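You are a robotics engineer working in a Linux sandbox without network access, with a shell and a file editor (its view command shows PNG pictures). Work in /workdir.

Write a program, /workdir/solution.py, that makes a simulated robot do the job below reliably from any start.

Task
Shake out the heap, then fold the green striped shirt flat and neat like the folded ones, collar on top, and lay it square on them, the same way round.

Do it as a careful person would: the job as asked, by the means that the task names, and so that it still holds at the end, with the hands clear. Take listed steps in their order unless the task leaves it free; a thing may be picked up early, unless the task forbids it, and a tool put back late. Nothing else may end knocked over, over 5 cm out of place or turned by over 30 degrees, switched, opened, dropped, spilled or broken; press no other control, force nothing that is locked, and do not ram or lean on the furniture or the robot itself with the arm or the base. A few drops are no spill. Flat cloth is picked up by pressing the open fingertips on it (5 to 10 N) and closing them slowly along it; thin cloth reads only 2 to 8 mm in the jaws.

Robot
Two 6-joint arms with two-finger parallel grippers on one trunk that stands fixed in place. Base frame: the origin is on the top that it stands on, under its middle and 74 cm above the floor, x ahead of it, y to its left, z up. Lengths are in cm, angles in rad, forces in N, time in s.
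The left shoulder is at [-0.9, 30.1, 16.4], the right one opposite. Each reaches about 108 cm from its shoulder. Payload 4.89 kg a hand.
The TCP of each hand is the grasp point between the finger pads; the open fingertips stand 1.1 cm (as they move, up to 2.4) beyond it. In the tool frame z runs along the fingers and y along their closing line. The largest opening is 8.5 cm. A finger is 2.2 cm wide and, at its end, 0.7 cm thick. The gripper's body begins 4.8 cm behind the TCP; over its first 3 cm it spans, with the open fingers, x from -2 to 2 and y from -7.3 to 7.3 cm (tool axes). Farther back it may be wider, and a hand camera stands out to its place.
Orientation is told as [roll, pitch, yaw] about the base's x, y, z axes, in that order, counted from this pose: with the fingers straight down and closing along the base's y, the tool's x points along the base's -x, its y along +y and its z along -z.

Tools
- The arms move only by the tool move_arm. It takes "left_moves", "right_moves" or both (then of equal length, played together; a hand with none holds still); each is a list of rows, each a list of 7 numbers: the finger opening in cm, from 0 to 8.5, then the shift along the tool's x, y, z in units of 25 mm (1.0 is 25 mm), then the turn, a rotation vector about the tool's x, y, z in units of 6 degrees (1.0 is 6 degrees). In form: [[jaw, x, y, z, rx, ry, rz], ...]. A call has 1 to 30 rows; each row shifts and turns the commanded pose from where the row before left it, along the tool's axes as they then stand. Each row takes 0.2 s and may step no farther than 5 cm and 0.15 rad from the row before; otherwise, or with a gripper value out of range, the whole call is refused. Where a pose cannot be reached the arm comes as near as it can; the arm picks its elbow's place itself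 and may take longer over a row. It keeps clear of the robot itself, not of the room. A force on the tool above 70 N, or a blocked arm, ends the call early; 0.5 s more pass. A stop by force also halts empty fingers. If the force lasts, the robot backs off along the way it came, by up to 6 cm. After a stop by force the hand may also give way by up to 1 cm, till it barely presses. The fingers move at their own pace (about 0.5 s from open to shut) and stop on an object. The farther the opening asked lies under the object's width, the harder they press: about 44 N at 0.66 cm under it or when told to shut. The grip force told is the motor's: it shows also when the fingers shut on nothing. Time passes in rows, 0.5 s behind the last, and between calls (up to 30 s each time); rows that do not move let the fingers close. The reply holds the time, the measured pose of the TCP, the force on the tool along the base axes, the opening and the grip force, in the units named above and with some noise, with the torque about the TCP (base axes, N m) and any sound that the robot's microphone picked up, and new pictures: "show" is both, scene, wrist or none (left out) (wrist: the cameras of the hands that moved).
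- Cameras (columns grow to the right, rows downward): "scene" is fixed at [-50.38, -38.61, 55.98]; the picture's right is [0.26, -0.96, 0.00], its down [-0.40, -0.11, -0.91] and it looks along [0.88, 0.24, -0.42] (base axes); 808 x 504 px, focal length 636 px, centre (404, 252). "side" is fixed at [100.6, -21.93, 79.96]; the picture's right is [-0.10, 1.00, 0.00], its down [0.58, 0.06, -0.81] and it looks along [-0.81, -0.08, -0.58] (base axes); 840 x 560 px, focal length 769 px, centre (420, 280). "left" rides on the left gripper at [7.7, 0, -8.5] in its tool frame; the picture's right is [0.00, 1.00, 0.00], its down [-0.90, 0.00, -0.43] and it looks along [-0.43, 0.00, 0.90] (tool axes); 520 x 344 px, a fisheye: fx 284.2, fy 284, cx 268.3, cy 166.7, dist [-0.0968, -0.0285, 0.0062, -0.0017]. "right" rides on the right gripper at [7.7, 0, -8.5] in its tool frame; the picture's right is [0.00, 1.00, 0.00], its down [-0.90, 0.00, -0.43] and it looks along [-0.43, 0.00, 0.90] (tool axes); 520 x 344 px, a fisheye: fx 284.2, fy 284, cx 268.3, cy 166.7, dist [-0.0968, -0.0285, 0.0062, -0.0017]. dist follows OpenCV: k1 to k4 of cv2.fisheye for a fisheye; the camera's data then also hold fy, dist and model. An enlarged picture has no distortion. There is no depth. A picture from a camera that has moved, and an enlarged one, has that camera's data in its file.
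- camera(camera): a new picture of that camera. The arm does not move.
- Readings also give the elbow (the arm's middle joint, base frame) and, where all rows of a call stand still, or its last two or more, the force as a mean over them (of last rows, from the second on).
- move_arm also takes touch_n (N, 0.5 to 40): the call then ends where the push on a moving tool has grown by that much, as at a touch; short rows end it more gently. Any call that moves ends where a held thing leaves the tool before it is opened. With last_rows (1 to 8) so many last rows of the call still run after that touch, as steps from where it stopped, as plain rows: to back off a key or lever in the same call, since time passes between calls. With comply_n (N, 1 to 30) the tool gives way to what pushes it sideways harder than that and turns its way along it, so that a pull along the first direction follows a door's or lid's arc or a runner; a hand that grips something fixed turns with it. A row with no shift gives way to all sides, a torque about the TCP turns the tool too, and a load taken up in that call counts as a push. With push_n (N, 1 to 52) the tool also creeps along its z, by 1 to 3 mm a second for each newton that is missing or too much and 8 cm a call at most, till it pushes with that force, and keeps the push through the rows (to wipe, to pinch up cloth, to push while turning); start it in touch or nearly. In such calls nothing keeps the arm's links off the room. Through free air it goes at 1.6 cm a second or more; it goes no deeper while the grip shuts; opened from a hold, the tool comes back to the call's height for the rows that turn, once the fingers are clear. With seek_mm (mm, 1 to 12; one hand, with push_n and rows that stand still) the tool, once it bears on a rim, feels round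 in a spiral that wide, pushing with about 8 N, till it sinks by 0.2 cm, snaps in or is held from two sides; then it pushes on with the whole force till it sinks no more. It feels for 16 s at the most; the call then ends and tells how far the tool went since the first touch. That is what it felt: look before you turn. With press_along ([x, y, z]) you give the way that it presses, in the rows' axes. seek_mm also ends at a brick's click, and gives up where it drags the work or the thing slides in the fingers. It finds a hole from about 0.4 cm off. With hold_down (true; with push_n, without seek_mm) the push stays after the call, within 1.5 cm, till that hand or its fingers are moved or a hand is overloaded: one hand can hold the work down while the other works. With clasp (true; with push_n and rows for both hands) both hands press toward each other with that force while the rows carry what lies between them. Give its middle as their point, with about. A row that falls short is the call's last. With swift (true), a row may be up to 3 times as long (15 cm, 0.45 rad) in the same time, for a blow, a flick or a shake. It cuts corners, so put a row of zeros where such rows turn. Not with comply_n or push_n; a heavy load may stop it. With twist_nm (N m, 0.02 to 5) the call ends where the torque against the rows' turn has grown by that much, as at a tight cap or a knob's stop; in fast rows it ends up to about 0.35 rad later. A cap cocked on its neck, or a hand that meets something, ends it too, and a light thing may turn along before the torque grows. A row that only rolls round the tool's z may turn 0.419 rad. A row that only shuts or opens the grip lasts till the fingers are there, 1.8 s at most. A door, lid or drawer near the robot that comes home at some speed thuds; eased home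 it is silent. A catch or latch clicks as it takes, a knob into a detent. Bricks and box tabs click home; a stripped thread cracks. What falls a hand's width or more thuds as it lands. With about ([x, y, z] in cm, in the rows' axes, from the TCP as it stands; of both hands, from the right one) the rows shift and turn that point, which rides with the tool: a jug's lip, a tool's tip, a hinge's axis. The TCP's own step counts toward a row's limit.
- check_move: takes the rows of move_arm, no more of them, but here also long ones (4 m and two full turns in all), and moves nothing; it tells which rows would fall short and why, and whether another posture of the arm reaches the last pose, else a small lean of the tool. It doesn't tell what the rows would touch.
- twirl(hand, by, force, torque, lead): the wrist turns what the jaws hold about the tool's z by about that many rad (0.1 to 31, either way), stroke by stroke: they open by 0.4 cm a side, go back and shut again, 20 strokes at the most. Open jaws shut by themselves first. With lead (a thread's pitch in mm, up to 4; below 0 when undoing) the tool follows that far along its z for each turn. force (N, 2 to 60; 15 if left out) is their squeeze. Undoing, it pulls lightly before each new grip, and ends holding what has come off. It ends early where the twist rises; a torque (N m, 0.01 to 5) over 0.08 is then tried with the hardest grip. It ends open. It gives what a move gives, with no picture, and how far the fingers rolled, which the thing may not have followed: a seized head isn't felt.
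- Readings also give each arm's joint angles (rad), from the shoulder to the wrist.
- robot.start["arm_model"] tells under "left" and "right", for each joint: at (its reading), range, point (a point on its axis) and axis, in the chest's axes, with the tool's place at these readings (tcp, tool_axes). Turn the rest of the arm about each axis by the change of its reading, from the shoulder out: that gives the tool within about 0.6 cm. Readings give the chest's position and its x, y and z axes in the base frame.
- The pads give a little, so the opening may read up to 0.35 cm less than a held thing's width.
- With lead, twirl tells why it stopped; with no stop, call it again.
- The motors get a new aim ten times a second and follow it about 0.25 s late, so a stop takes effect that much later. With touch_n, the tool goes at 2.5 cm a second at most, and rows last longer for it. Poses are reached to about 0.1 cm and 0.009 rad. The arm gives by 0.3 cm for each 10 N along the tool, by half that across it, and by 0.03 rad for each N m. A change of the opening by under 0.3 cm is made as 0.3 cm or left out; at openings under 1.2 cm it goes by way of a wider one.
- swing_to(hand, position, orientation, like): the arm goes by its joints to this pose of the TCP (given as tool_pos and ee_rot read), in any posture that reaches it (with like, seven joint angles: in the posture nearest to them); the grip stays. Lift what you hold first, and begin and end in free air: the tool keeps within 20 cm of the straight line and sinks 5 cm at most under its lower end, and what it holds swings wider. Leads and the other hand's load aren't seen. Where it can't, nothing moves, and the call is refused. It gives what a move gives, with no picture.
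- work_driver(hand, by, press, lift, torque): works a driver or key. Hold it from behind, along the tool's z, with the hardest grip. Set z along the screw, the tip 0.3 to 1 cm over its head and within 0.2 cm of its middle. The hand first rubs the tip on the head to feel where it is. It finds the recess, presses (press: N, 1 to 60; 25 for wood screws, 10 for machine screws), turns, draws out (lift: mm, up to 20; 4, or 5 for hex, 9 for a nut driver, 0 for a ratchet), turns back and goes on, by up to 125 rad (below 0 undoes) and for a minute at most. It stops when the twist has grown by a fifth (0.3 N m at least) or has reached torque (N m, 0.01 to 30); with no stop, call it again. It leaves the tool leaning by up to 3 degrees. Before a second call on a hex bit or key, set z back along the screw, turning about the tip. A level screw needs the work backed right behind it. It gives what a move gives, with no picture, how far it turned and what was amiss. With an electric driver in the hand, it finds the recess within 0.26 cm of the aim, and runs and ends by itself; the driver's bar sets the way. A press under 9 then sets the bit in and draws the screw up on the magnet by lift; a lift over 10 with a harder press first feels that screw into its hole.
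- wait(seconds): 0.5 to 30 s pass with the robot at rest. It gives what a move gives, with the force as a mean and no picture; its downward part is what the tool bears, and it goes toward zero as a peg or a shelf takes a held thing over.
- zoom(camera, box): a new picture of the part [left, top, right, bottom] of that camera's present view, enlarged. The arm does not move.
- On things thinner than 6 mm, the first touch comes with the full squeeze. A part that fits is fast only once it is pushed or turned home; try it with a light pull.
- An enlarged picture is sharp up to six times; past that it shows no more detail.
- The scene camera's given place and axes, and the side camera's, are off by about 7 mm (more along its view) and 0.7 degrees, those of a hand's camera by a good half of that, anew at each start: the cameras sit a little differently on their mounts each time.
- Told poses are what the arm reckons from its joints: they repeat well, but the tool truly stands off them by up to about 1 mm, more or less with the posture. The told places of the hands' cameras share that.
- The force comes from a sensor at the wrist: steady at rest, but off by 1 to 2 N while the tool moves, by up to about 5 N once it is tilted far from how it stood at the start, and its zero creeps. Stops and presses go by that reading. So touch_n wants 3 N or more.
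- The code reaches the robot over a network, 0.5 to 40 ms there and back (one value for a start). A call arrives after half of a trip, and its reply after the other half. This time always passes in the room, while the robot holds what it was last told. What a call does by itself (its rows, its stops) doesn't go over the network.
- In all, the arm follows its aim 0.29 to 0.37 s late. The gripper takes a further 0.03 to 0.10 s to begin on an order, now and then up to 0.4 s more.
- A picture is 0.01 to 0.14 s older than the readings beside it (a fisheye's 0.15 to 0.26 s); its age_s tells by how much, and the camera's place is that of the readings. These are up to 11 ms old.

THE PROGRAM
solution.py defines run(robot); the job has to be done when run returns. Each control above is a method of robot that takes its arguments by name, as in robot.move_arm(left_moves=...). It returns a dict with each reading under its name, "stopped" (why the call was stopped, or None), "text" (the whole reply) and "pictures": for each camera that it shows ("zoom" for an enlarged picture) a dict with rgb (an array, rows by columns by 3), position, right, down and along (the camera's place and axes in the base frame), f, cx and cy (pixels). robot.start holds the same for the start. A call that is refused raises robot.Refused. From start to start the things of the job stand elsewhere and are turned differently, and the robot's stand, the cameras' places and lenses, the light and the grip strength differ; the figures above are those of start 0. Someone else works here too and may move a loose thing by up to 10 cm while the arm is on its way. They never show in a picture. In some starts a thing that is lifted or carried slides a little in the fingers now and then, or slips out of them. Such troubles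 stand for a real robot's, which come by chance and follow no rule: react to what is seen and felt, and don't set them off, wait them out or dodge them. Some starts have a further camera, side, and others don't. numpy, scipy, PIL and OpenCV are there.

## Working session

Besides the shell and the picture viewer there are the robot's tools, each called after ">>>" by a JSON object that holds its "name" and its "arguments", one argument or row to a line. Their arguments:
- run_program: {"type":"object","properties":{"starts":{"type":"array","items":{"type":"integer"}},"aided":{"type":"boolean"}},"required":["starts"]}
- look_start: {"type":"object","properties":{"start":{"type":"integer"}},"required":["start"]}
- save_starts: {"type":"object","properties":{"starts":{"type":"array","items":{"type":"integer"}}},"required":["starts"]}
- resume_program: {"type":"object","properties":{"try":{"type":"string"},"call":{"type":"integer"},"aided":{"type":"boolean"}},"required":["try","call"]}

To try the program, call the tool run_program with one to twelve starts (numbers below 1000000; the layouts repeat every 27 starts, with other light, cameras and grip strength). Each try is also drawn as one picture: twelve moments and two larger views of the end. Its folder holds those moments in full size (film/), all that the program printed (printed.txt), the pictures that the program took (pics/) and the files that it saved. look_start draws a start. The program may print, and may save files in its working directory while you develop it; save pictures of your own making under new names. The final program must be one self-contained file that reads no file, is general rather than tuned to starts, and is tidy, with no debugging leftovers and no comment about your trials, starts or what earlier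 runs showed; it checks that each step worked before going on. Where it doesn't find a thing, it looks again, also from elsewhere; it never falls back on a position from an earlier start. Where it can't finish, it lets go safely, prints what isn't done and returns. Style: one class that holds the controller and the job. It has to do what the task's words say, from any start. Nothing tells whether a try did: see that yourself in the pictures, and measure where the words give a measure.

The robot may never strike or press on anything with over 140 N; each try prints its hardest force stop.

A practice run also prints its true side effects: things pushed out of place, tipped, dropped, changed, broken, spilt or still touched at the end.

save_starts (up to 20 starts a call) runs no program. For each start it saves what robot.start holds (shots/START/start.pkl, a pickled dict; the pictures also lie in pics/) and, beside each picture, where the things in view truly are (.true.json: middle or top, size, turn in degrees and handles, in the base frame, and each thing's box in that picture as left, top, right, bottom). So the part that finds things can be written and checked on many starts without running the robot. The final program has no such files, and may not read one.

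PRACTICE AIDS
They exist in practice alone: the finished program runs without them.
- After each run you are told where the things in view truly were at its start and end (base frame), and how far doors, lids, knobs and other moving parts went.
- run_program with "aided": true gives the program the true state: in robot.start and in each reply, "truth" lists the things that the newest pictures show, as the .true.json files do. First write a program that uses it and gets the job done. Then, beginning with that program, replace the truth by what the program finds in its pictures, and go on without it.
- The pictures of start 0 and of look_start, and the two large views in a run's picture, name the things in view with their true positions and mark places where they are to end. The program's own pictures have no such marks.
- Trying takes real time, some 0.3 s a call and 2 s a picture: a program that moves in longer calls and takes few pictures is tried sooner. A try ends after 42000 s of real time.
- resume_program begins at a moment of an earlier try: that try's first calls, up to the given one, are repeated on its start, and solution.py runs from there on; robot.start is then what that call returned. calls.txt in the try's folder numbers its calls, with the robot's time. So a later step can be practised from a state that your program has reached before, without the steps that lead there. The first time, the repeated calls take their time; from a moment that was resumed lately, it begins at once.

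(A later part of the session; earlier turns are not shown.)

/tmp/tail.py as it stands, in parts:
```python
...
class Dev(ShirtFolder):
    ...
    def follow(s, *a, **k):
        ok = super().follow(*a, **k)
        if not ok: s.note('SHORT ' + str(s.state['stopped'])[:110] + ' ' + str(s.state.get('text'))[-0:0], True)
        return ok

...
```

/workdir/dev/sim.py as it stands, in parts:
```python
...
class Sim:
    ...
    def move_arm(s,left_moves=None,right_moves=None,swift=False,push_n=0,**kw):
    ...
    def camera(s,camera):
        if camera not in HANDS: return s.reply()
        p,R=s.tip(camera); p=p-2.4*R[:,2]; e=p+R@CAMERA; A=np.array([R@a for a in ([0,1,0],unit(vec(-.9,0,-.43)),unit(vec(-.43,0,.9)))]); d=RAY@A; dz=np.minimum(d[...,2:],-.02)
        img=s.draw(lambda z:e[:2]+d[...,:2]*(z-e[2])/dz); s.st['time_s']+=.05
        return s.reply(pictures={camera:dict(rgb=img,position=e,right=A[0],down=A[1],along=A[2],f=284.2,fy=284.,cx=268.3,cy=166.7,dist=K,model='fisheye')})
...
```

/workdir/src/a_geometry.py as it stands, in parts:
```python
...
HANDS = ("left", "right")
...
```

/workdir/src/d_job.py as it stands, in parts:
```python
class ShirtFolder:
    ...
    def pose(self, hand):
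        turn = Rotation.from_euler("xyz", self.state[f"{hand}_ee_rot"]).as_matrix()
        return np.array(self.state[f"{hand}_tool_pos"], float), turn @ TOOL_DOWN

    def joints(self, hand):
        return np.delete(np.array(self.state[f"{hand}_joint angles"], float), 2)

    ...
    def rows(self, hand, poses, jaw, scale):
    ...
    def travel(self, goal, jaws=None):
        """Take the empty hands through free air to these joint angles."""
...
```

```bash
cd /workdir; cat src/b_vision.py src/c_tracks.py
```

```text
# The shirt: u runs from the hem to the collar, v across. Frames of folded shirts stand in their middle.
LENGTH, AREA, HALF_FOLD = 42.8, 1500.0, 21.2
STRIPE_FROM, STRIPE_TO, STRIPE_PITCH, STRIPE_WIDTH = 3.6, 33.4, 5.93, 3.2
FOLDED, BOARD, PILE_TOP, THICKNESS = vec(11.2, 9.1), vec(13.5, 11.3), 5.0, 2.3
CELL = 0.25


def grid(u0, u1, v0, v1, step):
    return np.stack(np.meshgrid(np.arange(u0, u1, step), np.arange(v0, v1, step), indexing="ij"), -1)


def front_print(u, v):
    """1 where the shirt's front is white, -1 where it is green, 0 on the number."""
    stripe = (np.abs(np.abs(v) % STRIPE_PITCH - STRIPE_PITCH / 2) < STRIPE_WIDTH / 2) & (np.abs(v) < 2 * STRIPE_PITCH)
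    white = stripe & (u > STRIPE_FROM) & (u < STRIPE_TO)
    return np.where((np.abs(v) < 1.4) & (np.abs(u - 25.5) < 3.8), 0.5, 2.0 * white - 1)


def pattern(uv, **layers):
    """Sample points with a weight for each layer of a top view; a perfect match scores 1."""
    total = sum(np.abs(w).sum() for w in layers.values())
    return SimpleNamespace(uv=uv.reshape(-1, 2), layers={k: w.ravel() / total for k, w in layers.items()})


def front_pattern(start):
    """The shirt spread out face up, from this far above its hem on."""
    uv = grid(max(start - 4, 0) + 1.25, 40.5, -19.75, 20, 0.5)
    u, v = uv[..., 0], np.abs(uv[..., 1])
    inside = np.where(v < 7, 1, 0.5 * ((v < 15) & (u < 36))) * (u > start + 1)
    around = (v > 17) & (u < 22) | (u < start - 1)
    return pattern(uv, tone=front_print(u, v) * inside, cloth=-0.5 * around)


def hem_pattern():
    uv = grid(-3.75, 12, -19.75, 20, 0.5)
    u, v = uv[..., 0], np.abs(uv[..., 1])
    inside, around = (u > 0.8) & (v < 14.8), (u < -0.8) | (v > 17)
    return pattern(uv, cloth=inside * np.where((u < 4) | (v > 11.5), 1, 0.1) - 1.0 * around,
                   tone=-1.0 * (inside & (u < 2.5)))


def folded_pattern():
    uv = grid(-13.75, 14, -11.75, 12, 0.5)
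    u, v = uv[..., 0], uv[..., 1]
    inside, around = (np.abs(u + 1) < 9.5) & (np.abs(v) < 8.3), (np.abs(uv) > FOLDED + 0.9).any(-1)
    return pattern(uv, tone=front_print(u + STRIPE_TO - 1.0, v) * inside, cloth=-1.0 * around)


FLAT, HALVED, HEM, PACKAGE = front_pattern(0), front_pattern(HALF_FOLD - 0.6), hem_pattern(), folded_pattern()


def project(picture, points):
    d = points - np.asarray(picture["position"])
    x, y, z = (d @ np.asarray(picture[k]) for k in ("right", "down", "along"))
    r = np.hypot(x, y) + 1e-9
    angle = np.arctan2(r, z)
    if picture.get("model") == "fisheye":
        radius = angle * np.polyval([*picture["dist"][::-1], 1], angle ** 2)
    else:
        radius = np.tan(np.minimum(angle, 1.2))
    scale = np.where(angle < 1.2, radius, 99) / r
    return picture["cx"] + picture["f"] * x * scale, picture["cy"] + picture.get("fy", picture["f"]) * y * scale


def top_view(picture, centre, half, z, cell=CELL):
    """The picture drawn on the level plane at height z and sorted by colour."""
    xy = centre + grid(-half, half, -half, half, cell)
    u, v = project(picture, at(xy, z))
    rgb = cv2.remap(cv2.GaussianBlur(picture["rgb"], (0, 0), 0.7), u.astype(np.float32), v.astype(np.float32),
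                    cv2.INTER_LINEAR)
    r, g, b = np.moveaxis(np.log(rgb + 3.0), -1, 0)
    green = ndimage.binary_opening((g - r > 0.22) & (g > b), iterations=int(0.3 / cell) + 1)
    level = np.median(g[green]) if green.any() else np.inf
    white = ~green & (np.abs(r - b) < 0.32) & (g > level - 0.1) & (ndimage.distance_transform_edt(~green) * cell < 4)
    if white.any():
        white &= r - b < np.median((r - b)[white]) + 0.17
    view = SimpleNamespace(xy=xy, cell=cell, z=z, eye=np.asarray(picture["position"], float), warmth=r - b, light=r,
                           green=green, white=white)
    return keep_only(view, ndimage.binary_fill_holes(ndimage.binary_opening(green | white, iterations=2)))


def keep_only(view, mask):
    view.mask, view.points = mask, view.xy[mask]
    view.cloth = 2.0 * mask - 1
    view.tone = (1.0 * view.white - view.green) * mask
    return view


def area(view):
    return len(view.points) * view.cell ** 2


def seen_at(view, z):
    """Where the view's lines of sight cross another height."""
    return view.eye[:2] + (view.xy - view.eye[:2]) * (view.eye[2] - z) / (view.eye[2] - view.z)


def blobs(view, least):
    """Connected pieces of cloth with at least so much green in them, the largest first."""
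    labels, n = ndimage.label(view.mask)
    area = np.bincount(labels[view.green & view.mask], minlength=n + 1) * view.cell ** 2
    return [labels == k for k in np.argsort(-area) if k and area[k] >= least]


def sample(view, layer, xy):
    return ndimage.map_coordinates(layer, np.moveaxis((xy - view.xy[0, 0]) / view.cell, -1, 0), order=1, mode="nearest")


def agreement(view, shape, frame):
    xy = place(frame, shape.uv)
    return sum(sample(view, getattr(view, name), xy) @ w for name, w in shape.layers.items())


def match(view, shape):
    """The frame in which a pattern fits the view best, and its score."""
    skip = int(round(0.5 / view.cell))
    maps = {name: getattr(view, name)[::skip, ::skip].astype(np.float32) for name in shape.layers}
    middle = shape.uv.mean(0)
    reach = int(np.linalg.norm(shape.uv - middle, axis=1).max() * 2) + 2
    found = []
    for angle in np.radians(np.arange(0, 360, 5)):
        cells = np.round(2 * place((0, heading(angle)), shape.uv - middle)).astype(int) + reach
        score = 0
        for name, w in shape.layers.items():
            kernel = np.zeros((2 * reach + 1,) * 2, np.float32)
            np.add.at(kernel, tuple(cells.T), w)
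            score = score + cv2.filter2D(maps[name], -1, kernel, borderType=cv2.BORDER_REPLICATE)
        i, j = np.unravel_index(score.argmax(), score.shape)
        found.append((score[i, j], *view.xy[i * skip, j * skip], 20 * angle))

    def frame(x):
        return place((x[:2], heading(x[2] / 20)), -middle), heading(x[2] / 20)

    x = np.array(max(found)[1:])
    best = optimize.minimize(lambda x: -agreement(view, shape, frame(x)), x, method="Nelder-Mead",
                             options=dict(initial_simplex=x + np.vstack([np.zeros(3), 0.6 * np.eye(3)]), xatol=0.03))
    return frame(best.x), -best.fun


def extent(view, frame):
    """The lowest and the highest u and v of the cloth."""
    return np.percentile(local(frame, view.points), (0.2, 99.8), axis=0)


def farthest_tips(points):
    """Pairs of far apart corners of an outline, the farthest first."""
    hull = cv2.convexHull(points.astype(np.float32))[:, 0].astype(float)
    pairs = []
    for pair in sorted(itertools.combinations(hull, 2), key=lambda p: -np.linalg.norm(p[0] - p[1])):
        pair = np.array(pair)
        if all(min(np.abs(pair - p).max(), np.abs(pair[::-1] - p).max()) > 6 for p in pairs):
            pairs.append(pair)
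    return pairs[:8]


def sleeve_tips(points, frame):
    u, v = local(frame, points).T
    return points[[np.argmax(side * v - 0.3 * np.abs(u - 29)) for side in (1, -1)]]


def inside_tips(points, tips, depth):
    """Points this far in from tips of the cloth, in the middle of the cloth there."""
    middles = [points[np.linalg.norm(points - tip, axis=1) < 2 * depth].mean(0) for tip in tips]
    return tips + depth * unit(middles - tips)


def fit_table(views):
    """The rectangle that best covers the wood colour around the robot: its frame and half sizes."""
    xy, vote = views[0].xy, -0.002
    for view in views:
        seen = (view.warmth > 0.35) & (view.light > 3.8)
        wood = np.percentile(view.warmth[seen & (np.linalg.norm(xy - (20, 0), axis=-1) < 30)], 60)
        shades = np.clip(100 * view.warmth[seen], 0, 100 * wood).astype(np.uint8)
        limit = cv2.threshold(shades, 0, 1, cv2.THRESH_OTSU)[0] / 100
        vote = vote + seen * np.clip(np.minimum(view.warmth - limit, wood + 0.35 - view.warmth), -0.1, 0.1)
    edges, best = np.arange(-130, 131), (-np.inf,)
    for angle in np.radians(np.arange(0, 90, 1.0)):
        u, v = local((0, heading(angle)), xy).reshape(-1, 2).T
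        votes = np.histogram2d(u, v, (edges, edges), weights=vote.ravel())[0]
        box = np.array([[110, 150], [110, 150]])
        for k in (0, 1) * 4:
            total = np.r_[0, np.moveaxis(votes, k, 0)[:, slice(*box[1 - k])].sum(1).cumsum()]
            box[k] = total[:126].argmin(), 135 + total[135:].argmax()
        score = total[box[1, 1]] - total[box[1, 0]]
        if score > best[0]:
            best = score, (place((0, heading(angle)), edges[box].mean(1)), heading(angle)), np.diff(box).ravel() / 2
    return best[1:]


# The ways to handle the shirt. jaw, push: the pinch. thin: the least that the shut jaws should read. closing: their
# direction against the line between the hands. swivels: other directions that will do. length: what hangs below the
# hands. path: how far short of their ends and how high the hands are as they lay it down. gather: the share by which they
# come together at the end. tilt: how far the wrists lean ahead. firm: how much that matters. stiff: the cost of twisting
# the held cloth. speed: cm a row.
DRAG = SimpleNamespace(jaw=6.5, push=6, thin=0.1, closing=np.pi / 2, swivels=np.radians([0, 45, -45, 90]), length=0,
                       tilt=0, firm=1.5, stiff=1, speed=2.5, outline=mirrored((-12, 12), (12, 12)))
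SHAKE = SimpleNamespace(jaw=3.5, push=6, thin=0.1, closing=np.pi / 2, swivels=np.radians([0, 45, -45, 90]), length=29,
                        path=[(29, 45), (29, 34), (29, 30), (10, 11), (2, 4.5), (0, 2.5)], gather=0.22, tilt=0.26,
                        firm=0.3, stiff=0, speed=4.6, span=39, inset=2.0, outline=mirrored((12, 21), (-15, 17)))
SPREAD = SimpleNamespace(jaw=3.0, push=6, thin=0.1, closing=0.0, swivels=np.radians([0, 30, -30]), length=41,
                         path=[(46, 50), (46, 42), (16.5, 12.5), (1.5, 3), (0, 1.5)], gather=0, tilt=0.2,
                         firm=1.5, stiff=0, speed=4.3, side=13.2, inset=1.0, outline=mirrored((-22, 17), (12, 25), (22, 10)))
HALVE = SimpleNamespace(jaw=3.5, push=6, thin=0.1, closing=np.pi / 2, swivels=np.radians([0, 20, -20]), length=21,
                        path=[(25, 27), (25, 22), (19, 17), (9.5, 10), (4.5, 6), (1.5, 3), (0, 1.5)], gather=0, tilt=0.4,
                        firm=1.5, stiff=1, speed=3.6, side=12.0, inset=1.3, outline=mirrored((-12, 17), (3, 23), (12, 10)))
DRAPE = SimpleNamespace(jaw=5.5, push=8, thin=0.53, closing=np.pi / 2, swivels=np.radians([0, 20, -20]), length=27,
                        path=[(4.5, 33), (4.5, 29), (10, 23.5), (17, 17), (9, 9.5), (1.5, 3), (0, 1.5)], gather=0, tilt=0.4,
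                        firm=1.5, stiff=1, speed=2.5, grips=np.array([[-8.2, 9.2], [6.4, 9.2]]), inset=2.2, outline=mirrored((-12, 10), (12, 10)))

# The tilts (lean, roll) that a hand may take along a track, and the cost of what cannot be done.
TILTS = np.radians([(a, b) for a in range(-60, 61, 15) for b in range(-60, 61, 15) if np.hypot(a, b) < 62])
CAN_PINCH = (TILTS[:, 1] == 0) & (np.abs(TILTS[:, 0]) < 0.6)
PINCH_COST = 16 * TILTS[:, 0] ** 4
TILT_CHANGE = ((TILTS[:, None] - TILTS) ** 2).sum(-1)
AWKWARD, BARRED = 3.5, 1e3
ELBOW_ROOM = 17.0
MAST = vec(-5, 0)
ROUNDS = 24


def crowding(gap):
    return 0.05 * np.clip(3 - gap, 0, 3) ** 2 + (gap < 0) * (BARRED - 30 * gap)


def hand_track(style, grips, floor, keys, turns, onward, hang=0):
    """Fingertip points of the hands: above the grips, on them, through the keys and away."""
    points, angles, hang_key = [at(grips, floor + 10), at(grips, floor)], [0.0, 0.0], 1
    ahead = np.sin(style.tilt) * onward
    for i, (key, turn) in enumerate(zip([*keys, keys[-1] + 8 * UP], [*turns, turns[-1]])):
        n = int(np.linalg.norm(key - points[-1], axis=-1).max() / 14) + 2
        points += list(np.linspace(points[-1], key, n)[1:])
        angles += list(np.linspace(angles[-1], turn, n)[1:])
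        if i == hang:
            hang_key = len(points) - 1
    points = np.array(points)
    wrist, weight = np.zeros((len(points), 2)), np.full(len(points), 0.25)
    wrist[-4:], weight[1], weight[-2] = ahead, 2.5, style.firm
    azimuth = bearing(grips[-1] - grips[0]) + style.closing + np.array(angles)
    return SimpleNamespace(style=style, points=points, azimuth=azimuth, wrist=wrist, weight=weight, hang=hang_key)


def pinch_track(style, grips):
    return hand_track(style, grips, 0.3, [at(grips, 6.0)], [0.0], np.zeros(2))


def lay_track(style, grips, floor, ends, onward, base=0.0, slack=0.0, bulge=0.0):
    """Lift the cloth, take it round the mast and lay it out behind the hands as they sink onward to the ends."""
    back, top = style.path[0][0], base + style.path[0][1]
    start = ends - back * onward
    here, there = grips.mean(0) - MAST, start.mean(0) - MAST
    turn = wrap(bearing(ends[-1] - ends[0]) - bearing(grips[-1] - grips[0]))
    first = bearing(grips[-1] - grips[0])
    if abs(turn) > 2.4 and np.sin(first + turn / 2) * (np.sin(first) + np.sin(first + turn)) < 0:
        turn -= 2 * np.pi * np.sign(turn)
    f = np.linspace(0, 1, int(max(np.linalg.norm(there - here) / 12, abs(turn) / 0.45)) + 2)[:, None]
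    radius = (1 - f) * np.linalg.norm(here) + f * np.linalg.norm(there) + bulge * np.sin(np.pi * f)
    middle = MAST + radius * heading((1 - f) * bearing(here) + f * bearing(there))[:, 0]
    span = (1 - f) * np.linalg.norm(grips[-1] - grips[0]) + f * (np.linalg.norm(ends[-1] - ends[0]) - slack)
    half = span / 2 * heading(first + f * turn)[:, 0]
    keys = [at(grips, floor + 5), *at(np.stack([middle - half, middle + half], 1), top)]
    turns, hang = [0.0, *(f[:, 0] * turn)], len(keys) - 1
    sinking = style.path[0 if slack else 1:]
    inward = style.gather * (ends.mean(0) - ends)
    keys += [at(ends - b * onward + np.interp(z, (2.5, 14), (1, 0)) * inward, base + z) for b, z in sinking]
    return hand_track(style, grips, floor, keys, turns + [turn] * len(sinking), onward, hang)


def effort(*pairs):
    """A rough cost of reaching pairs of points in turn, each hand keeping to its own end of the pairs."""
    costs = []
    for order in (1, -1):
        cost = 0
        for pair in pairs:
            pair = pair[..., ::order, :]
            r = np.linalg.norm(pair - [(BASE * MIRROR[hand])[:2] for hand in HANDS], axis=-1)
            cost = cost + (excess(27 - r) ** 2 / 64 + excess(r - 76) ** 2 / 80 + excess(8 - pair[..., 0]) / 12).sum(-1)
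            cost = cost + 4 * excess(0.3 - unit(pair[..., 0, :] - pair[..., 1, :])[..., 1]) ** 2
        costs.append(cost)
    return np.minimum(*costs)


def cheapest(choices, other=None):
    """The cheapest run of tilts through a hand's choices, clear of the other arm's links if they are given."""
    cost = choices.cost
    if other is not None:
        cost, open_ = cost.copy(), np.nonzero(cost < BARRED)
        cost[open_] += 0.5 * crowding(mutual_gap(choices.links[open_], other[open_[1]]))
    total, came_from = cost[:, 0], []
    for n in range(1, cost.shape[1]):
        onward = total[:, None] + choices.step[:, n - 1]
        came_from.append(onward.argmin(-1))
        total = onward.min(-1) + cost[:, n]
    layer, last = np.unravel_index(total.argmin(), total.shape)
    tilts = [last]
    for before in came_from[::-1]:
        tilts.insert(0, before[layer, tilts[0]])
    n = np.arange(len(tilts))
    own = choices.cost[layer, n, tilts].sum() + choices.step[layer, n[:-1], tilts[1:], tilts[:-1]].sum()
    return SimpleNamespace(cost=own, total=total.min(), layer=choices.layers[layer],
                           **{name: getattr(choices, name)[layer, n, tilts] for name in ("p", "R", "q", "links")})
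```

```bash
cd /workdir; cat dev/log_tail.py; cat dev/replan.py; cat dev/build.sh; cat dev/ed.py; ls runs runs/019* | head -60; ls /tmp/plans.json
```

```text
import os, pickle, time, traceback


class Dev(ShirtFolder):
    t0, shots, label = time.time(), 0, 'survey'

    def note(s, tag, full=False):
        l = s.state
        t = next((t for t in l.get('truth') or [] if t['name'].startswith('green')), None)
        hands = [f"{h[0]}:{np.round(s.pose(h)[0], 1)} w={l[h + '_width']} g={l[h + '_grasp_force']:.0f} F={np.round(l[h + '_contact_force']).astype(int)}" for h in HANDS] if full else []
        with open('log.txt', 'a') as f:
            print(f"[{tag}] t={l['time_s']:.0f} r={time.time() - s.t0:.0f}", *hands, f"| own {t['own_corners']} neck {t['neck']} open {t['lies_open']} top {t['top_z']}" if t else '', file=f)

    def follow(s, *a, **k):
        ok = super().follow(*a, **k)
        if not ok: s.note('SHORT ' + str(s.state['stopped'])[:110] + ' ' + str(s.state.get('text'))[-0:0], True)
        return ok

    def picture(s, hand):
        p = super().picture(hand)
        if s.pile is not None:
            r = s.robot.zoom(camera=hand, box=[268 - 165, 0, 268 + 165, 330]); s.state['truth'] = r.get('truth')
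            s.shots += 1; pickle.dump({**r['pictures']['zoom'], 'fish': p, 'pile': s.pile, 'table': s.table, 'spot': s.spot}, open(f'{s.shots:02d}_{s.label}.pkl', 'wb')); s.note('look ' + s.label)
        return p

    def look(s, points, z=0.0):
        s.spot = (points.min(0) + points.max(0)) / 2
        return super().look(points, z)

    def snap(s):
        if s.label == 'drape': s.robot.camera(camera='scene')
        r = s.robot.camera(camera='side' if 'side' in s.robot.start['pictures'] else 'scene'); s.state['truth'] = r.get('truth')

    def pinch(s, plan):
        s.label = next(k for k, v in globals().items() if v is plan.track.style).lower()
        s.note(f"{s.label} cost {plan.cost:.1f} " + ' '.join(f"{h} sw{np.degrees(w.layer[0]):.0f} " + '/'.join(str(np.degrees(np.arcsin(-w.R[i][:2, 2] @ np.array([left_of(d), d]).T)).round().astype(int)) for i in (1, -2) for d in [heading(plan.track.azimuth[i])]) for h, w in plan.ways.items()))
        ok = super().pinch(plan); s.note(f'shut {ok}', True); return ok

    def send(s, rows, **k):
        super().send(rows, **k)
        if k.get('push_n') or k.get('touch_n'): s.note('push' if k.get('push_n') else 'stretch', True)

    def lay(s, plan, first=None):
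        s.snap(); s.note('hang', True)
        if s.label == 'drape' and globals().get('STOPS'):
            first = plan.track.hang + 1
            for k in STOPS:
                s.carry(plan, range(first, plan.track.hang + k + 1), step=DRAPE.speed); first = plan.track.hang + k + 1; s.snap(); s.note(f'key {k}', True)
        super().lay(plan, first); s.snap(); s.note('free')

    def let_go(s, plan, key=-1):
        s.note('laid', True); super().let_go(plan, key)

    def find_pile(s, shirt=None):
        old, s.label = s.label, 'pile'; super().find_pile(shirt); s.label = old
        s.note(f'pile {s.pile[0].round(1)} {np.degrees(bearing(s.pile[1])):.1f}')

    def release(s):
        s.note('RELEASE ' + traceback.format_exc()[-300:].replace('\n', ' '), True); super().release()

    def inspect(s):
        r = super().inspect(); s.note(f'inspect {r[0]} {local(s.pile, r[1][0]).round(1)}')
        if not r[0] and globals().get('NO_REDO'): return True, r[1]
        return r

    def find_shirt(s):
        v = super().find_shirt()
        if s.last and v:
            M = {k: match(v, P) for k, P in (('flat', FLAT), ('halved', HALVED))}; k = max(M, key=lambda k: M[k][1]); uv = local(M[k][0], v.points)
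            prof = [np.percentile(uv[np.abs(uv[:, 0] - u) < 1.5, 1], [0, 100]).round(1).tolist() if (np.abs(uv[:, 0] - u) < 1.5).any() else None for u in (3, 23, 35)]
            s.note(f'seen {k} {M["flat"][1]:.2f}/{M["halved"][1]:.2f} area {area(v):.0f} {prof if M[k][1] > .6 else ""} u {np.percentile(uv[:, 0], [.2, 99.8]).round(1)}')
        return v


def run(robot):
    for k, v in VARIANTS.get(int(os.getcwd().split('start')[-1].split('_')[0]), {}).items(): setattr(globals()[k.split('.')[0]], k.split('.')[1], v)
    s = Dev(robot)
    if globals().get('RESUME'):
        t, p, o = RESUME; s.table = (vec(*t[0]), vec(*t[1])), vec(*t[2]); s.pile = vec(*p[0]), vec(*p[1]); s.outline = ring(vec(*o), 20)
        s.shaken, s.last = True, globals()[RESUME_LAST]
    try: s.run()
    except Exception:
        if 'mock' in os.getcwd(): raise
        print(traceback.format_exc()[-500:])
import sys; __name__='x'
exec(open('/workdir/dev/sim.py').read())
class Got(Exception): pass
class Re(ShirtFolder):
    def take(s,plan): s.got=plan; raise Got
    def find_pile(s,shirt=None): pass
def replan(f,last,shaken):
    p=pickle.load(open(f,'rb')); n=int(f.split('start')[1].split('/')[0]); s=Re(Sim(n)); s.table=p['table']; s.pile=p['pile']; s.last=last; s.shaken=shaken
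    v=s.shirt_in(p['fish']); s.outline=v.points[(v.points @ heading(np.arange(8) * np.pi / 4).T).argmax(0)]
    try: s.advance(v)
    except Got: return s,s.got
def show(s,plan):
    print('cost',plan.cost,'hang',plan.track.hang)
    for i in range(len(plan.track.points)):
        print(i,*[f"{h[0]} {w.p[i].round()} z{(-w.R[i][:,2]).round(1)} q{w.q[i].round(1)} bey {(outside(*s.table,w.links[i,3:10]).max(-1)+RADII[3:10]).max():.0f} self {self_gap(w.links[i]):.0f}" for h,w in plan.ways.items()],f"mut {mutual_gap(*[w.links[i] for w in plan.ways.values()]):.0f}")
#!/bin/bash
# build.sh [tail]  -> solution.py
cd /workdir; cat src/a_geometry.py src/b_vision.py src/c_tracks.py src/d_job.py $1 > ${OUT:-solution.py}
def sub(path, old, new, count=1):
    s=open(path).read(); assert s.count(old)>=1,(path,old[:60]); open(path,'w').write(s.replace(old,new,count))
def between(path, a, b, new):
    s=open(path).read(); i=s.index(a); j=s.index(b,i) if b else len(s); open(path,'w').write(s[:i]+new+s[j:])
A,B,C,D=(f'/workdir/src/{n}.py' for n in ('a_geometry','b_vision','c_tracks','d_job')); T='/workdir/dev/log_tail.py'
runs:
003_start12
004_start2
005_start0
005_start1
005_start10
005_start11
005_start12
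005_start3
005_start4
005_start5
005_start6
005_start7
005_start8
005_start9
006_start13
006_start14
006_start15
006_start16
006_start17
006_start18
006_start19
006_start2
006_start20
006_start21
006_start22
006_start23
007_start24
007_start25
007_start26
008_start123
008_start15
008_start150
008_start42
008_start69
008_start96
009_start1
009_start12
009_start14
009_start15
009_start16
009_start25
010_start123
010_start15
010_start150
010_start42
010_start69
010_start96
011_start123
011_start15
011_start150
011_start42
011_start69
011_start96
012_start1
012_start12
012_start16
012_start18
012_start19
012_start2
/tmp/plans.json
```

```bash
cd /workdir; ls runs/019_start7 runs/019_start7/pics | head -80; cat runs/019_start7/printed.txt; cat runs/019_start7/calls.txt | head -80; cut -d'|' -f1 runs/019_start7/log.txt | cut -c1-330
```

```text
runs/019_start7:
01_survey.pkl
02_drag.pkl
03_shake.pkl
04_shake.pkl
calls.txt
film
film.png
log.txt
pics
printed.txt
solution.py

runs/019_start7/pics:
000_left.json
000_left.png
000_right.json
000_right.png
000_scene.json
000_scene.png
000_side.json
000_side.png
002_left.json
002_left.png
003_right.json
003_right.png
006_left.json
006_left.png
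007_zoom.json
007_zoom.png
014_side.json
014_side.png
018_side.json
018_side.png
021_right.json
021_right.png
022_zoom.json
022_zoom.png
032_side.json
032_side.png
040_right.json
040_right.png
041_zoom.json
041_zoom.png
043_left.json
043_left.png
044_zoom.json
044_zoom.png
Not done:
the shirt is not neat on the pile
an arm has met something
an arm has met something
1 2.8 s move_arm
2 2.9 s camera
3 2.9 s camera
4 6.9 s move_arm
5 6.9 s camera
6 6.9 s zoom
7 10.7 s move_arm
8 12.2 s move_arm
9 13.6 s move_arm
10 15.8 s move_arm
11 16.7 s move_arm
12 16.7 s camera
13 19.2 s move_arm
14 21.1 s move_arm
15 21.1 s camera
16 25.2 s move_arm
17 25.2 s camera
18 25.3 s zoom
19 34.6 s move_arm
20 36.1 s move_arm
21 37.5 s move_arm
22 39.2 s move_arm
23 45.4 s move_arm
24 47.3 s move_arm
25 49.0 s move_arm
26 49.1 s camera
27 53.2 s move_arm
28 55.5 s move_arm
29 56.6 s move_arm
30 57.6 s move_arm
31 60.4 s move_arm
32 60.4 s camera
33 60.4 s zoom
34 63.1 s move_arm
35 63.2 s camera
36 63.2 s zoom
37 69.5 s move_arm
38 70.9 s move_arm
39 72.6 s move_arm
40 74.1 s move_arm
41 79.5 s move_arm
42 95.9 s move_arm
43 97.0 s move_arm
44 98.0 s move_arm
[look survey] t=7 r=51 
[drag cost 0.0 left sw0 [0 0]/[0 0]] t=7 r=52 
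[push] t=14 r=358 l:[ 16.3 -15.3   3.6] w=6.55 g=2 F=[0 0 6] r:[41.9 -7.1 43.3] w=8.51 g=0 F=[0 0 0] 
[shut True] t=16 r=550 l:[ 16.2 -15.3   3.8] w=0.79 g=40 F=[-2  0  7] r:[41.9 -7.1 43.3] w=8.51 g=0 F=[0 0 0] 
[hang] t=17 r=617 l:[ 16.3 -15.2   4.6] w=0.79 g=40 F=[0 0 0] r:[41.9 -7.1 43.3] w=8.51 g=0 F=[0 0 0] 
[laid] t=19 r=717 l:[ 34.3 -15.2   4. ] w=0.79 g=40 F=[-1  0  3] r:[41.9 -7.1 43.3] w=8.51 g=0 F=[0 0 0] 
[free] t=21 r=766 
[look drag] t=25 r=790 
[seen halved 0.25/0.45 area 413  u [19.9 41.8]] t=25 r=792 
[shake cost 6.3 left sw0 [0 0]/[ 15 -57] right sw-45 [21 21]/[-21   0]] t=25 r=797 
[push] t=38 r=873 l:[35.3 -3.1  2.6] w=3.53 g=0 F=[0 0 6] r:[ 29.7 -25.1   3. ] w=3.53 g=0 F=[1 2 4] 
[shut True] t=39 r=920 l:[35.2 -3.4  2.8] w=0.4 g=41 F=[-1  2  8] r:[ 29.5 -25.2   3.1] w=0.2 g=8 F=[1 1 0] 
[stretch] t=47 r=1127 l:[62.5 55.4 47.3] w=0.36 g=41 F=[ 1  0 -1] r:[51.8 17.4 47.4] w=0.2 g=8 F=[-1  0 -1] 
[hang] t=49 r=1169 l:[62.4 55.4 47.5] w=0.36 g=40 F=[0 0 0] r:[51.8 17.5 47.3] w=0.2 g=7 F=[-1  0 -1] 
[RELEASE ^^^^^^^^^^^^^^^^^^^^^^^^^^^^^^^^^^^^^^^^^^^^^^^^^^^^^^^^^^^^^^^^^^^^^^^^   File "solution.py", line 1165, in send     super().send(rows, **k)     ~~~~~~~~~~~~^^^^^^^^^^^   File "solution.py", line 517, in send     raise RuntimeError("an arm has met something") RuntimeError: an arm has met something ] t=53 r=1283 l:[46.6
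[stretch] t=56 r=1340 l:[46.6 57.7 12. ] w=0.36 g=40 F=[ 0 -1  0] r:[36.4 22.6 12.1] w=0.2 g=8 F=[-1 -1  0] 
[look shake] t=60 r=1378 
[look shake] t=63 r=1391 
[seen halved 0.49/0.67 area 717 [None, [-15.7, 22.7], [-14.8, 15.6]] u [19.2 42.4]] t=63 r=1393 
[spread cost 1.8 right sw0 [0 0]/[-15   0] left sw0 [0 0]/[-15   0]] t=63 r=1395 
[push] t=73 r=1480 l:[60.3 48.1  2.6] w=3.04 g=0 F=[-1  1  4] r:[55.8 22.1  2.5] w=3.04 g=1 F=[0 0 7] 
[shut True] t=74 r=1557 l:[60.2 47.   2.7] w=0.32 g=10 F=[0 2 5] r:[55.9 23.2  2.6] w=0.29 g=5 F=[ 0 -2  6] 
[RELEASE ^^^^^^^^^^^^^^^^^^^^^^^^^^^^^^^^^^^^^^^^^^^^^^^^^^^^^^^^^^^^^^^^^^^^^^^^   File "solution.py", line 1165, in send     super().send(rows, **k)     ~~~~~~~~~~~~^^^^^^^^^^^   File "solution.py", line 517, in send     raise RuntimeError("an arm has met something") RuntimeError: an arm has met something ] t=80 r=1708 l:[48.4
[stretch] t=96 r=2022 l:[48.3 56.3 12.6] w=0.29 g=9 F=[0 0 0] r:[39.3 31.5 12. ] w=0.2 g=41 F=[-1  1  0] 
```

```bash
cd /workdir; python - <<'E'
import json,numpy as np
P=json.load(open('/tmp/plans.json'))
for pl in P:
    print({h:np.array(v[0]).shape for h,v in pl.items()})
    for i in range(len(pl['left'][0])):
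        print(i,*[f"{h[0]} {np.round(v[0][i],1)} q{np.round(v[2][i],2)}" for h,v in pl.items()])
E
sed -n 1,200p runs/019_start7/log.txt | grep RELEASE | cut -c300-700; grep RELEASE runs/019_start0/log.txt | cut -c300-700; cat runs/019_start0/calls.txt | tr '\n' ';'
```

```text
{'left': (21, 3), 'right': (21, 3)}
0 l [35.2 -3.  12.7] q[0.74 0.21 1.93 2.14 1.57 2.04] r [ 29.9 -24.9  12.4] q[ 0.26 -0.07  2.19  1.61  1.7  -0.22]
1 l [35.2 -3.   2.7] q[0.74 0.38 2.03 2.4  1.57 2.04] r [ 29.9 -24.9   2.4] q[ 0.26  0.13  2.32  1.94  1.7  -0.22]
2 l [35.2 -3.   7.7] q[0.74 0.29 1.98 2.27 1.57 2.04] r [ 29.9 -24.9   7.4] q[ 0.26  0.02  2.26  1.78  1.7  -0.22]
3 l [35.2 -3.  20.9] q[0.74 0.12 1.8  1.92 1.57 2.04] r [ 30.4 -24.7  20.2] q[ 0.29  0.03  1.92  1.18  1.73 -0.16]
4 l [35.2 -3.  34.1] q[0.74 0.07 1.52 1.58 1.57 2.04] r [ 30.4 -24.7  33.4] q[ 0.29 -0.03  1.64  0.83  1.73 -0.16]
5 l [35.2 -3.  47.4] q[0.74 0.12 1.12 1.23 1.57 2.04] r [ 30.4 -24.7  46.7] q[ 0.29  0.01  1.25  0.49  1.73 -0.16]
6 l [43.9  3.6 47.4] q[0.54 0.12 1.11 1.23 1.57 1.84] r [ 38.  -20.3  47.1] q[ 0.31  0.09  1.11  0.68  1.67 -0.18]
7 l [51.4 12.8 47.4] q[0.32 0.13 1.11 1.23 1.57 1.62] r [ 44.6 -13.4  47.3] q[ 0.37  0.16  1.02  0.92  1.61 -0.14]
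8 l [57.4 24.4 47.4] q[0.08 0.13 1.1  1.23 1.57 1.38] r [49.5 -4.2 47.4] q[ 0.48  0.22  0.99  1.21  1.57 -0.04]
9 l [59.2 31.2 47.4] q[-0.05  0.13  1.1   1.23  1.57  1.26] r [51.1  1.5 47.4] q[0.55 0.37 0.8  1.16 1.57 0.03]
10 l [61.  38.  47.4] q[-0.17  0.16  1.07  1.23  1.57  1.13] r [52.7  7.3 47.4] q[0.61 0.55 0.52 1.07 1.57 0.09]
11 l [61.4 45.5 47.4] q[-0.31  0.16  1.06  1.23  1.57  1.  ] r [52.3 13.4 47.3] q[0.7  0.45 0.77 1.48 1.62 0.18]
12 l [61.8 53.  47.4] q[-0.43  0.2   1.02  1.22  1.57  0.88] r [52.5 19.9 47.3] q[0.77 0.66 0.43 1.34 1.64 0.24]
13 l [62.5 55.4 47.4] q[-0.47  0.23  0.98  1.21  1.57  0.84] r [51.8 17.5 47.3] q[0.75 0.56 0.6  1.42 1.63 0.22]
14 l [62.5 55.4 36.4] q[-0.47  0.17  1.34  1.51  1.57  0.84] r [51.8 17.5 36.3] q[0.75 0.47 1.03 1.75 1.63 0.22]
15 l [62.5 55.4 32.4] q[-0.47  0.17  1.44  1.61  1.57  0.84] r [51.8 17.5 32.3] q[0.75 0.47 1.13 1.86 1.63 0.22]
16 l [52.6 57.5 22.8] q[-0.71 -0.11  2.04  2.08  1.36  0.62] r [42.8 20.5 22.8] q[0.88 0.45 1.41 2.1  1.66 0.35]
17 l [42.7 59.6 13.1] q[-1.12 -0.26  2.51  2.36  1.06  0.22] r [33.8 23.5 13.3] q[1.02 0.51 1.57 2.31 1.7  0.48]
18 l [33.7 60.1  5.6] q[-1.7   0.04  2.58  1.76  0.83 -0.89] r [27.  27.4  6.7] q[1.06 0.59 1.71 2.65 1.49 0.59]
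19 l [31.6 59.9  3.6] q[-1.78  0.1   2.6   1.81  0.89 -0.96] r [25.2 28.6  4.7] q[1.1  0.63 1.69 2.69 1.5  0.62]
20 l [31.6 59.9 11.6] q[-1.78 -0.18  2.51  1.43  0.89 -0.96] r [25.2 28.6 12.7] q[1.1  0.52 1.64 2.52 1.5  0.62]
{'right': (18, 3), 'left': (18, 3)}
0 r [55.8 22.1 12.7] q[0.74 0.84 0.94 1.77 1.57 0.92] l [60.2 48.1 12.7] q[-0.36  0.23  1.9   2.13  1.57 -0.53]
1 r [55.8 22.1  2.7] q[0.74 0.92 1.05 1.97 1.57 0.92] l [60.2 48.1  2.7] q[-0.36  0.39  2.    2.4   1.57 -0.53]
2 r [55.8 22.1  7.7] q[0.74 0.88 1.   1.88 1.57 0.92] l [60.2 48.1  7.7] q[-0.36  0.3   1.96  2.26  1.57 -0.53]
3 r [55.8 22.1 18.8] q[0.74 0.81 0.82 1.64 1.57 0.92] l [60.2 48.1 18.8] q[-0.36  0.16  1.81  1.97  1.57 -0.53]
4 r [55.8 22.1 30. ] q[0.74 0.86 0.46 1.31 1.57 0.92] l [60.2 48.1 30. ] q[-0.36  0.09  1.59  1.68  1.57 -0.53]
5 r [55.6 21.5 41.1] q[0.69 0.7  0.52 1.42 1.4  0.88] l [60.2 48.1 41.2] q[-0.36  0.1   1.3   1.4   1.57 -0.53]
6 r [55.6 20.9 52.1] q[0.63 0.61 0.49 1.49 1.22 0.87] l [60.2 48.1 52.4] q[-0.36  0.2   0.88  1.08  1.57 -0.53]
7 r [44.9 28.5 52. ] q[0.76 0.66 0.41 1.4  1.08 1.06] l [52.2 55.1 52.4] q[-0.56  0.03  1.08  1.1   1.57 -0.85]
8 r [33.7 34.1 51.8] q[0.87 0.6  0.58 1.52 0.92 1.25] l [43.5 59.8 52.4] q[-0.77 -0.13  1.22  1.09  1.57 -1.18]
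9 r [22.5 38.2 51.6] q[0.98 0.71 0.4  1.31 0.77 1.48] l [35.  61.9 52.3] q[-0.81 -0.21  1.29  1.02  1.82 -1.33]
10 r [22.  38.3 44. ] q[1.06 0.63 0.66 1.56 1.05 1.58] l [35.  61.9 44.3] q[-0.81 -0.28  1.56  1.22  1.82 -1.33]
11 r [30.3 34.1 34.5] q[1.01 0.79 0.48 1.26 1.31 1.54] l [43.5 57.  34.5] q[-0.58 -0.16  1.71  1.43  1.8  -1.08]
12 r [38.8 29.2 24.6] q[0.89 0.71 0.86 1.53 1.31 1.4 ] l [52.  52.1 24.6] q[-0.4   0.05  1.76  1.65  1.78 -0.9 ]
13 r [47.3 24.3 14.8] q[0.76 0.76 1.03 1.71 1.32 1.28] l [60.5 47.2 14.8] q[-0.26  0.32  1.7   1.82  1.75 -0.77]
14 r [53.8 20.6 10. ] q[0.67 0.82 1.03 1.76 1.33 1.18] l [67.  43.4 10. ] q[-0.18  0.5   1.55  1.85  1.74 -0.68]
15 r [60.3 16.8  5.3] q[0.59 0.91 0.99 1.78 1.34 1.1 ] l [73.5 39.7  5.3] q[-0.11  0.7   1.35  1.84  1.72 -0.62]
16 r [61.6 16.1  3.8] q[0.57 0.94 0.98 1.79 1.34 1.08] l [74.8 38.9  3.8] q[-0.1   0.75  1.31  1.84  1.72 -0.6 ]
17 r [61.6 16.1 11.8] q[0.57 0.87 0.88 1.64 1.34 1.08] l [74.8 38.9 11.8] q[-0.1   0.67  1.23  1.68  1.72 -0.6 ]
{'left': (20, 3), 'right': (20, 3)}
0 l [20.  12.9 12.7] q[ 0.7  -0.35  2.44  2.09  1.57  2.03] r [ 14.4 -10.   12.4] q[ 1.02  0.03  2.1   1.63  1.73 -0.27]
1 l [20.  12.9  2.7] q[ 0.7  -0.08  2.6   2.52  1.57  2.03] r [ 14.4 -10.    2.4] q[ 1.02  0.21  2.22  1.93  1.73 -0.27]
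2 l [20.7 13.4  7.5] q[ 0.4  -0.23  2.51  2.06  1.27  1.74] r [ 14.9 -10.2   7.3] q[ 0.89  0.13  2.15  1.7   1.58 -0.51]
3 l [21.7 13.1 20.2] q[ 0.36 -0.07  2.04  1.21  1.23  1.66] r [14.9 -9.7 20.2] q[ 0.96  0.14  1.81  1.14  1.66 -0.44]
4 l [21.7 13.1 33.4] q[ 0.36 -0.14  1.75  0.86  1.23  1.66] r [14.9 -9.7 33.4] q[ 0.96  0.07  1.54  0.8   1.66 -0.44]
5 l [21.2 13.2 47. ] q[ 0.38 -0.24  1.44  0.71  1.24  1.7 ] r [14.5 -9.6 46.7] q[ 1.05  0.1   1.16  0.49  1.77 -0.2 ]
6 l [29.8 18.6 47.3] q[ 0.34 -0.22  1.39  0.91  1.53  1.71] r [24.2 -7.1 47.1] q[ 0.89  0.09  1.12  0.74  1.81 -0.43]
7 l [37.5 26.8 47.4] q[ 0.06 -0.33  1.51  1.18  1.57  1.48] r [33.3 -2.4 47.3] q[ 0.77  0.14  1.06  0.99  1.73 -0.64]
8 l [44.3 37.  47.4] q[-0.23 -0.25  1.45  1.21  1.57  1.25] r [41.2  4.4 47.4] q[ 0.69  0.24  0.97  1.21  1.57 -0.78]
9 l [49.2 49.2 47.4] q[-0.48 -0.12  1.36  1.23  1.57  1.05] r [47.5 13.3 47.3] q[ 0.66  0.38  0.85  1.4   1.37 -0.84]
10 l [50.6 56.1 47.4] q[-0.6  -0.05  1.29  1.24  1.57  0.95] r [49.8 18.8 47.3] q[ 0.7   0.58  0.54  1.3   1.38 -0.83]
11 l [52.  63.  47.4] q[-0.7   0.04  1.2   1.24  1.57  0.87] r [51.4 24.4 47.2] q[ 0.8   0.64  0.52  1.53  1.57 -0.8 ]
12 l [52.  63.5 47.4] q[-0.7   0.04  1.2   1.24  1.57  0.87] r [51.4 23.9 47.2] q[ 0.8   0.62  0.55  1.54  1.57 -0.81]
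13 l [52.  63.5 36.4] q[-0.7  -0.    1.53  1.53  1.57  0.87] r [51.4 23.9 36.2] q[ 0.8   0.54  0.98  1.88  1.57 -0.81]
14 l [51.4 63.5 32.3] q[-0.81 -0.15  1.83  1.87  1.38  0.78] r [51.4 23.9 32.2] q[ 0.8   0.54  1.08  1.98  1.57 -0.81]
15 l [41.4 63.6 22.5] q[-1.24 -0.31  2.22  1.81  1.    0.23] r [41.9 24.4 22.7] q[ 0.91  0.47  1.42  2.26  1.61 -0.7 ]
16 l [31.5 63.6 12.5] q[-1.65 -0.12  2.37  1.52  0.96 -0.54] r [32.4 25.  13.2] q[ 1.04  0.5   1.65  2.51  1.65 -0.58]
17 l [23.5 61.1  6. ] q[-1.92 -0.07  2.53  1.63  1.16 -0.76] r [24.4 27.4  6.7] q[ 1.17  0.6   1.69  2.63  1.7  -0.46]
18 l [21.5 60.4  4. ] q[-2.   -0.02  2.57  1.69  1.22 -0.82] r [22.4 28.2  4.7] q[ 1.2   0.63  1.68  2.66  1.71 -0.43]
19 l [21.5 60.4 12. ] q[-2.   -0.26  2.46  1.34  1.22 -0.82] r [22.4 28.2 12.7] q[ 1.2   0.52  1.63  2.49  1.71 -0.43]
something ] t=53 r=1283 l:[46.6 57.8 16.1] w=0.36 g=41 F=[ 0 -1 -1] r:[36.4 22.6 16.2] w=0.2 g=8 F=[-1  0 -1] | own [[54.7, 21.4, 0.7], [60.4, 48.7, 0.2], [48.1, 58.5, 13.7], [39.5, 22.0, 11.0]] neck [41.2, 41.8, 0.2] open 0.46 top 15.3
something ] t=80 r=1708 l:[48.4 56.3 52. ] w=0.29 g=9 F=[0 0 0] r:[39.4 31.6 51.5] w=0.2 g=41 F=[-2  1 -1] | own [[38.4, 33.3, 48.7], [49.5, 55.7, 48.5], [52.1, 57.4, 17.1], [38.6, 28.5, 16.4]] neck [42.3, 46.5, 8.3] open 0.17 top 50.8
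something ] t=60 r=1300 l:[50.  63.3 30.8] w=0.44 g=44 F=[ 0 -1  0] r:[49.9 24.  30.8] w=0.36 g=7 F=[-1  0 -1] | own [[53.4, 31.8, 0.2], [53.0, 60.8, 1.5], [50.6, 64.4, 28.9], [50.4, 24.1, 27.2]] neck [49.8, 45.3, 16.4] open 0.18 top 30.2
something ] t=107 r=2014 l:[50.5 62.6 29.8] w=0.28 g=44 F=[-1  0  0] r:[49.7 24.  30.6] w=0.36 g=44 F=[-1  0 -1] | own [[51.9, 41.5, 2.3], [49.4, 67.8, 18.4], [50.1, 65.0, 10.1], [50.4, 22.8, 28.2]] neck [48.3, 39.7, 9.5] open 0.19 top 30.2
1 3.1 s move_arm;2 3.1 s camera;3 3.1 s camera;4 6.7 s move_arm;5 6.7 s camera;6 6.7 s zoom;7 14.3 s move_arm;8 16.3 s move_arm;9 17.8 s move_arm;10 19.2 s move_arm;11 21.4 s move_arm;12 22.2 s move_arm;13 22.3 s camera;14 25.1 s move_arm;15 26.9 s move_arm;16 26.9 s camera;17 29.7 s move_arm;18 29.7 s camera;19 29.7 s zoom;20 41.0 s move_arm;21 43.0 s move_arm;22 44.5 s move_arm;23 45.9 s move_arm;24 47.3 s move_arm;25 49.0 s move_arm;26 55.4 s move_arm;27 56.2 s move_arm;28 58.0 s move_arm;29 58.0 s camera;30 60.0 s move_arm;31 68.2 s move_arm;32 69.2 s move_arm;33 70.2 s move_arm;34 73.1 s move_arm;35 73.1 s camera;36 73.1 s zoom;37 80.3 s move_arm;38 80.3 s camera;39 80.3 s zoom;40 85.3 s move_arm;41 85.3 s camera;42 85.3 s zoom;43 87.2 s move_arm;44 87.2 s camera;45 87.2 s zoom;46 93.1 s move_arm;47 94.6 s move_arm;48 96.0 s move_arm;49 97.7 s move_arm;50 101.2 s move_arm;51 102.0 s move_arm;52 103.8 s move_arm;53 103.8 s camera;54 106.6 s move_arm;55 114.3 s move_arm;56 115.4 s move_arm;57 116.4 s move_arm;
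```

View /workdir/runs/019_start7/film.png

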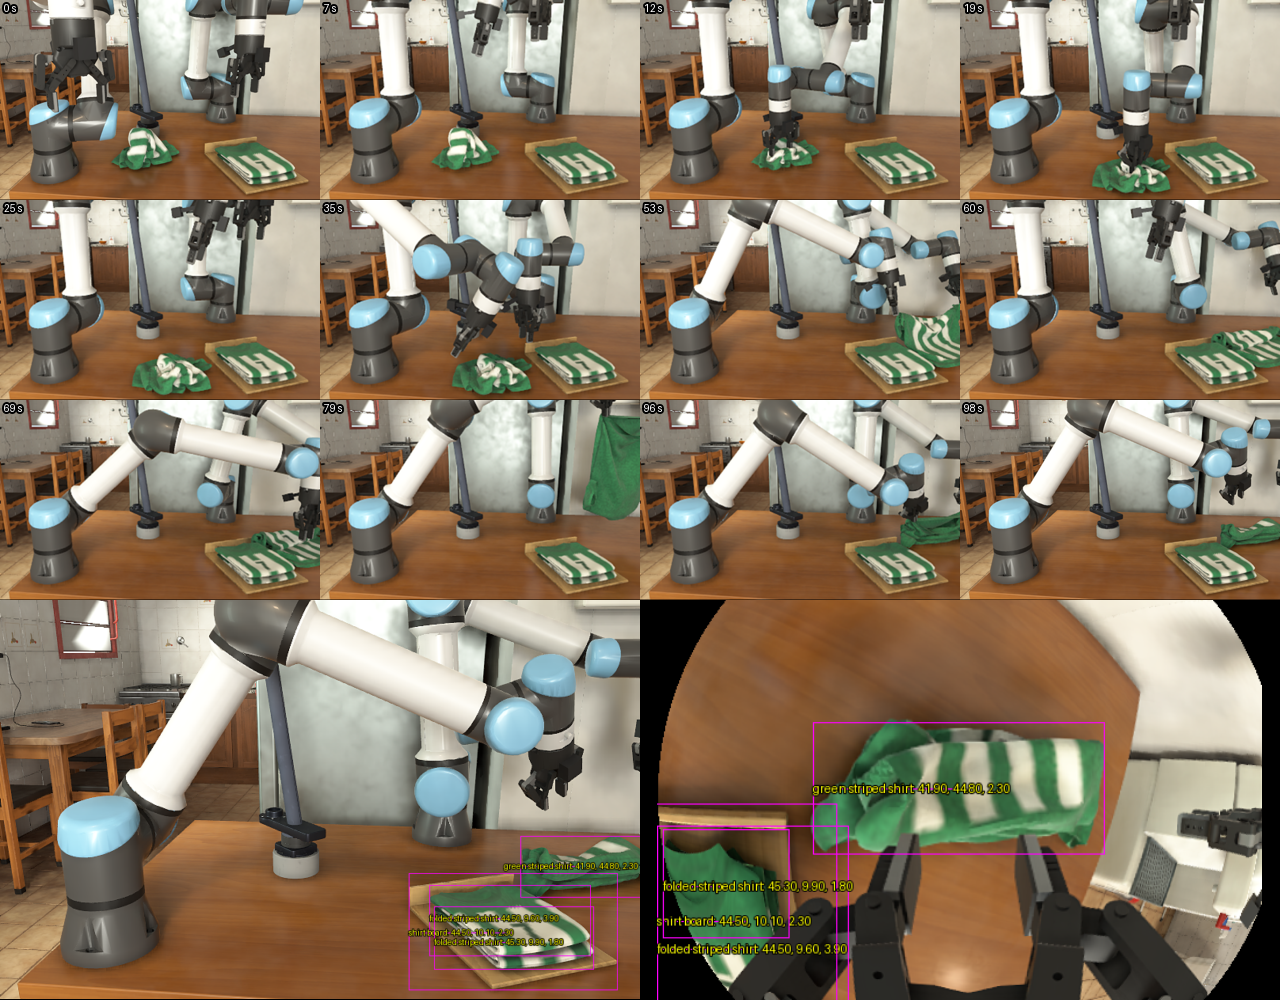

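```bash
cd /workdir; python - <<'E'
import json,numpy as np
P=json.load(open('/tmp/plans.json'))
S=[(7,0,13,18),(7,1,6,10),(0,2,12,17)]
data=[(n,{h:[np.round(x[a:b],4).tolist() for x in v] for h,v in P[i].items()}) for n,i,a,b in S]
open('/tmp/tail.py','w').write('''
import os
DATA=%r
class Dev(ShirtFolder):
    def send(s, rows, **k):
        s.state.update(s.robot.move_arm(**{f"{hand}_moves": r for hand, r in rows.items()}, **k))
        s.jaw.update({hand: r[-1][0] for hand, r in rows.items()})
        if s.state['stopped']:
            print('STOP', s.state['stopped']); print(s.state['text'][:1500]); s.robot.camera(camera='scene'); s.robot.camera(camera='left')
            if 'side' in s.robot.start['pictures']: s.robot.camera(camera='side')
def run(robot):
    n=int(os.getcwd().split('start')[-1].split('_')[0]); s=Dev(robot)
    for m,pl in DATA:
        if m!=n: continue
        s.travel({h:np.array(v[2][0]) for h,v in pl.items()},dict.fromkeys(HANDS,0))
        print('at', [s.pose(h)[0] for h in HANDS])
        ok=s.follow({h:(np.array(v[0][1:]),np.array(v[1][1:])) for h,v in pl.items()},step=4.4)
        print(ok,[s.pose(h)[0] for h in HANDS],[s.joints(h) for h in HANDS])
'''%data)
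E
dev/build.sh /tmp/tail.py
```

```text
(no output)
```

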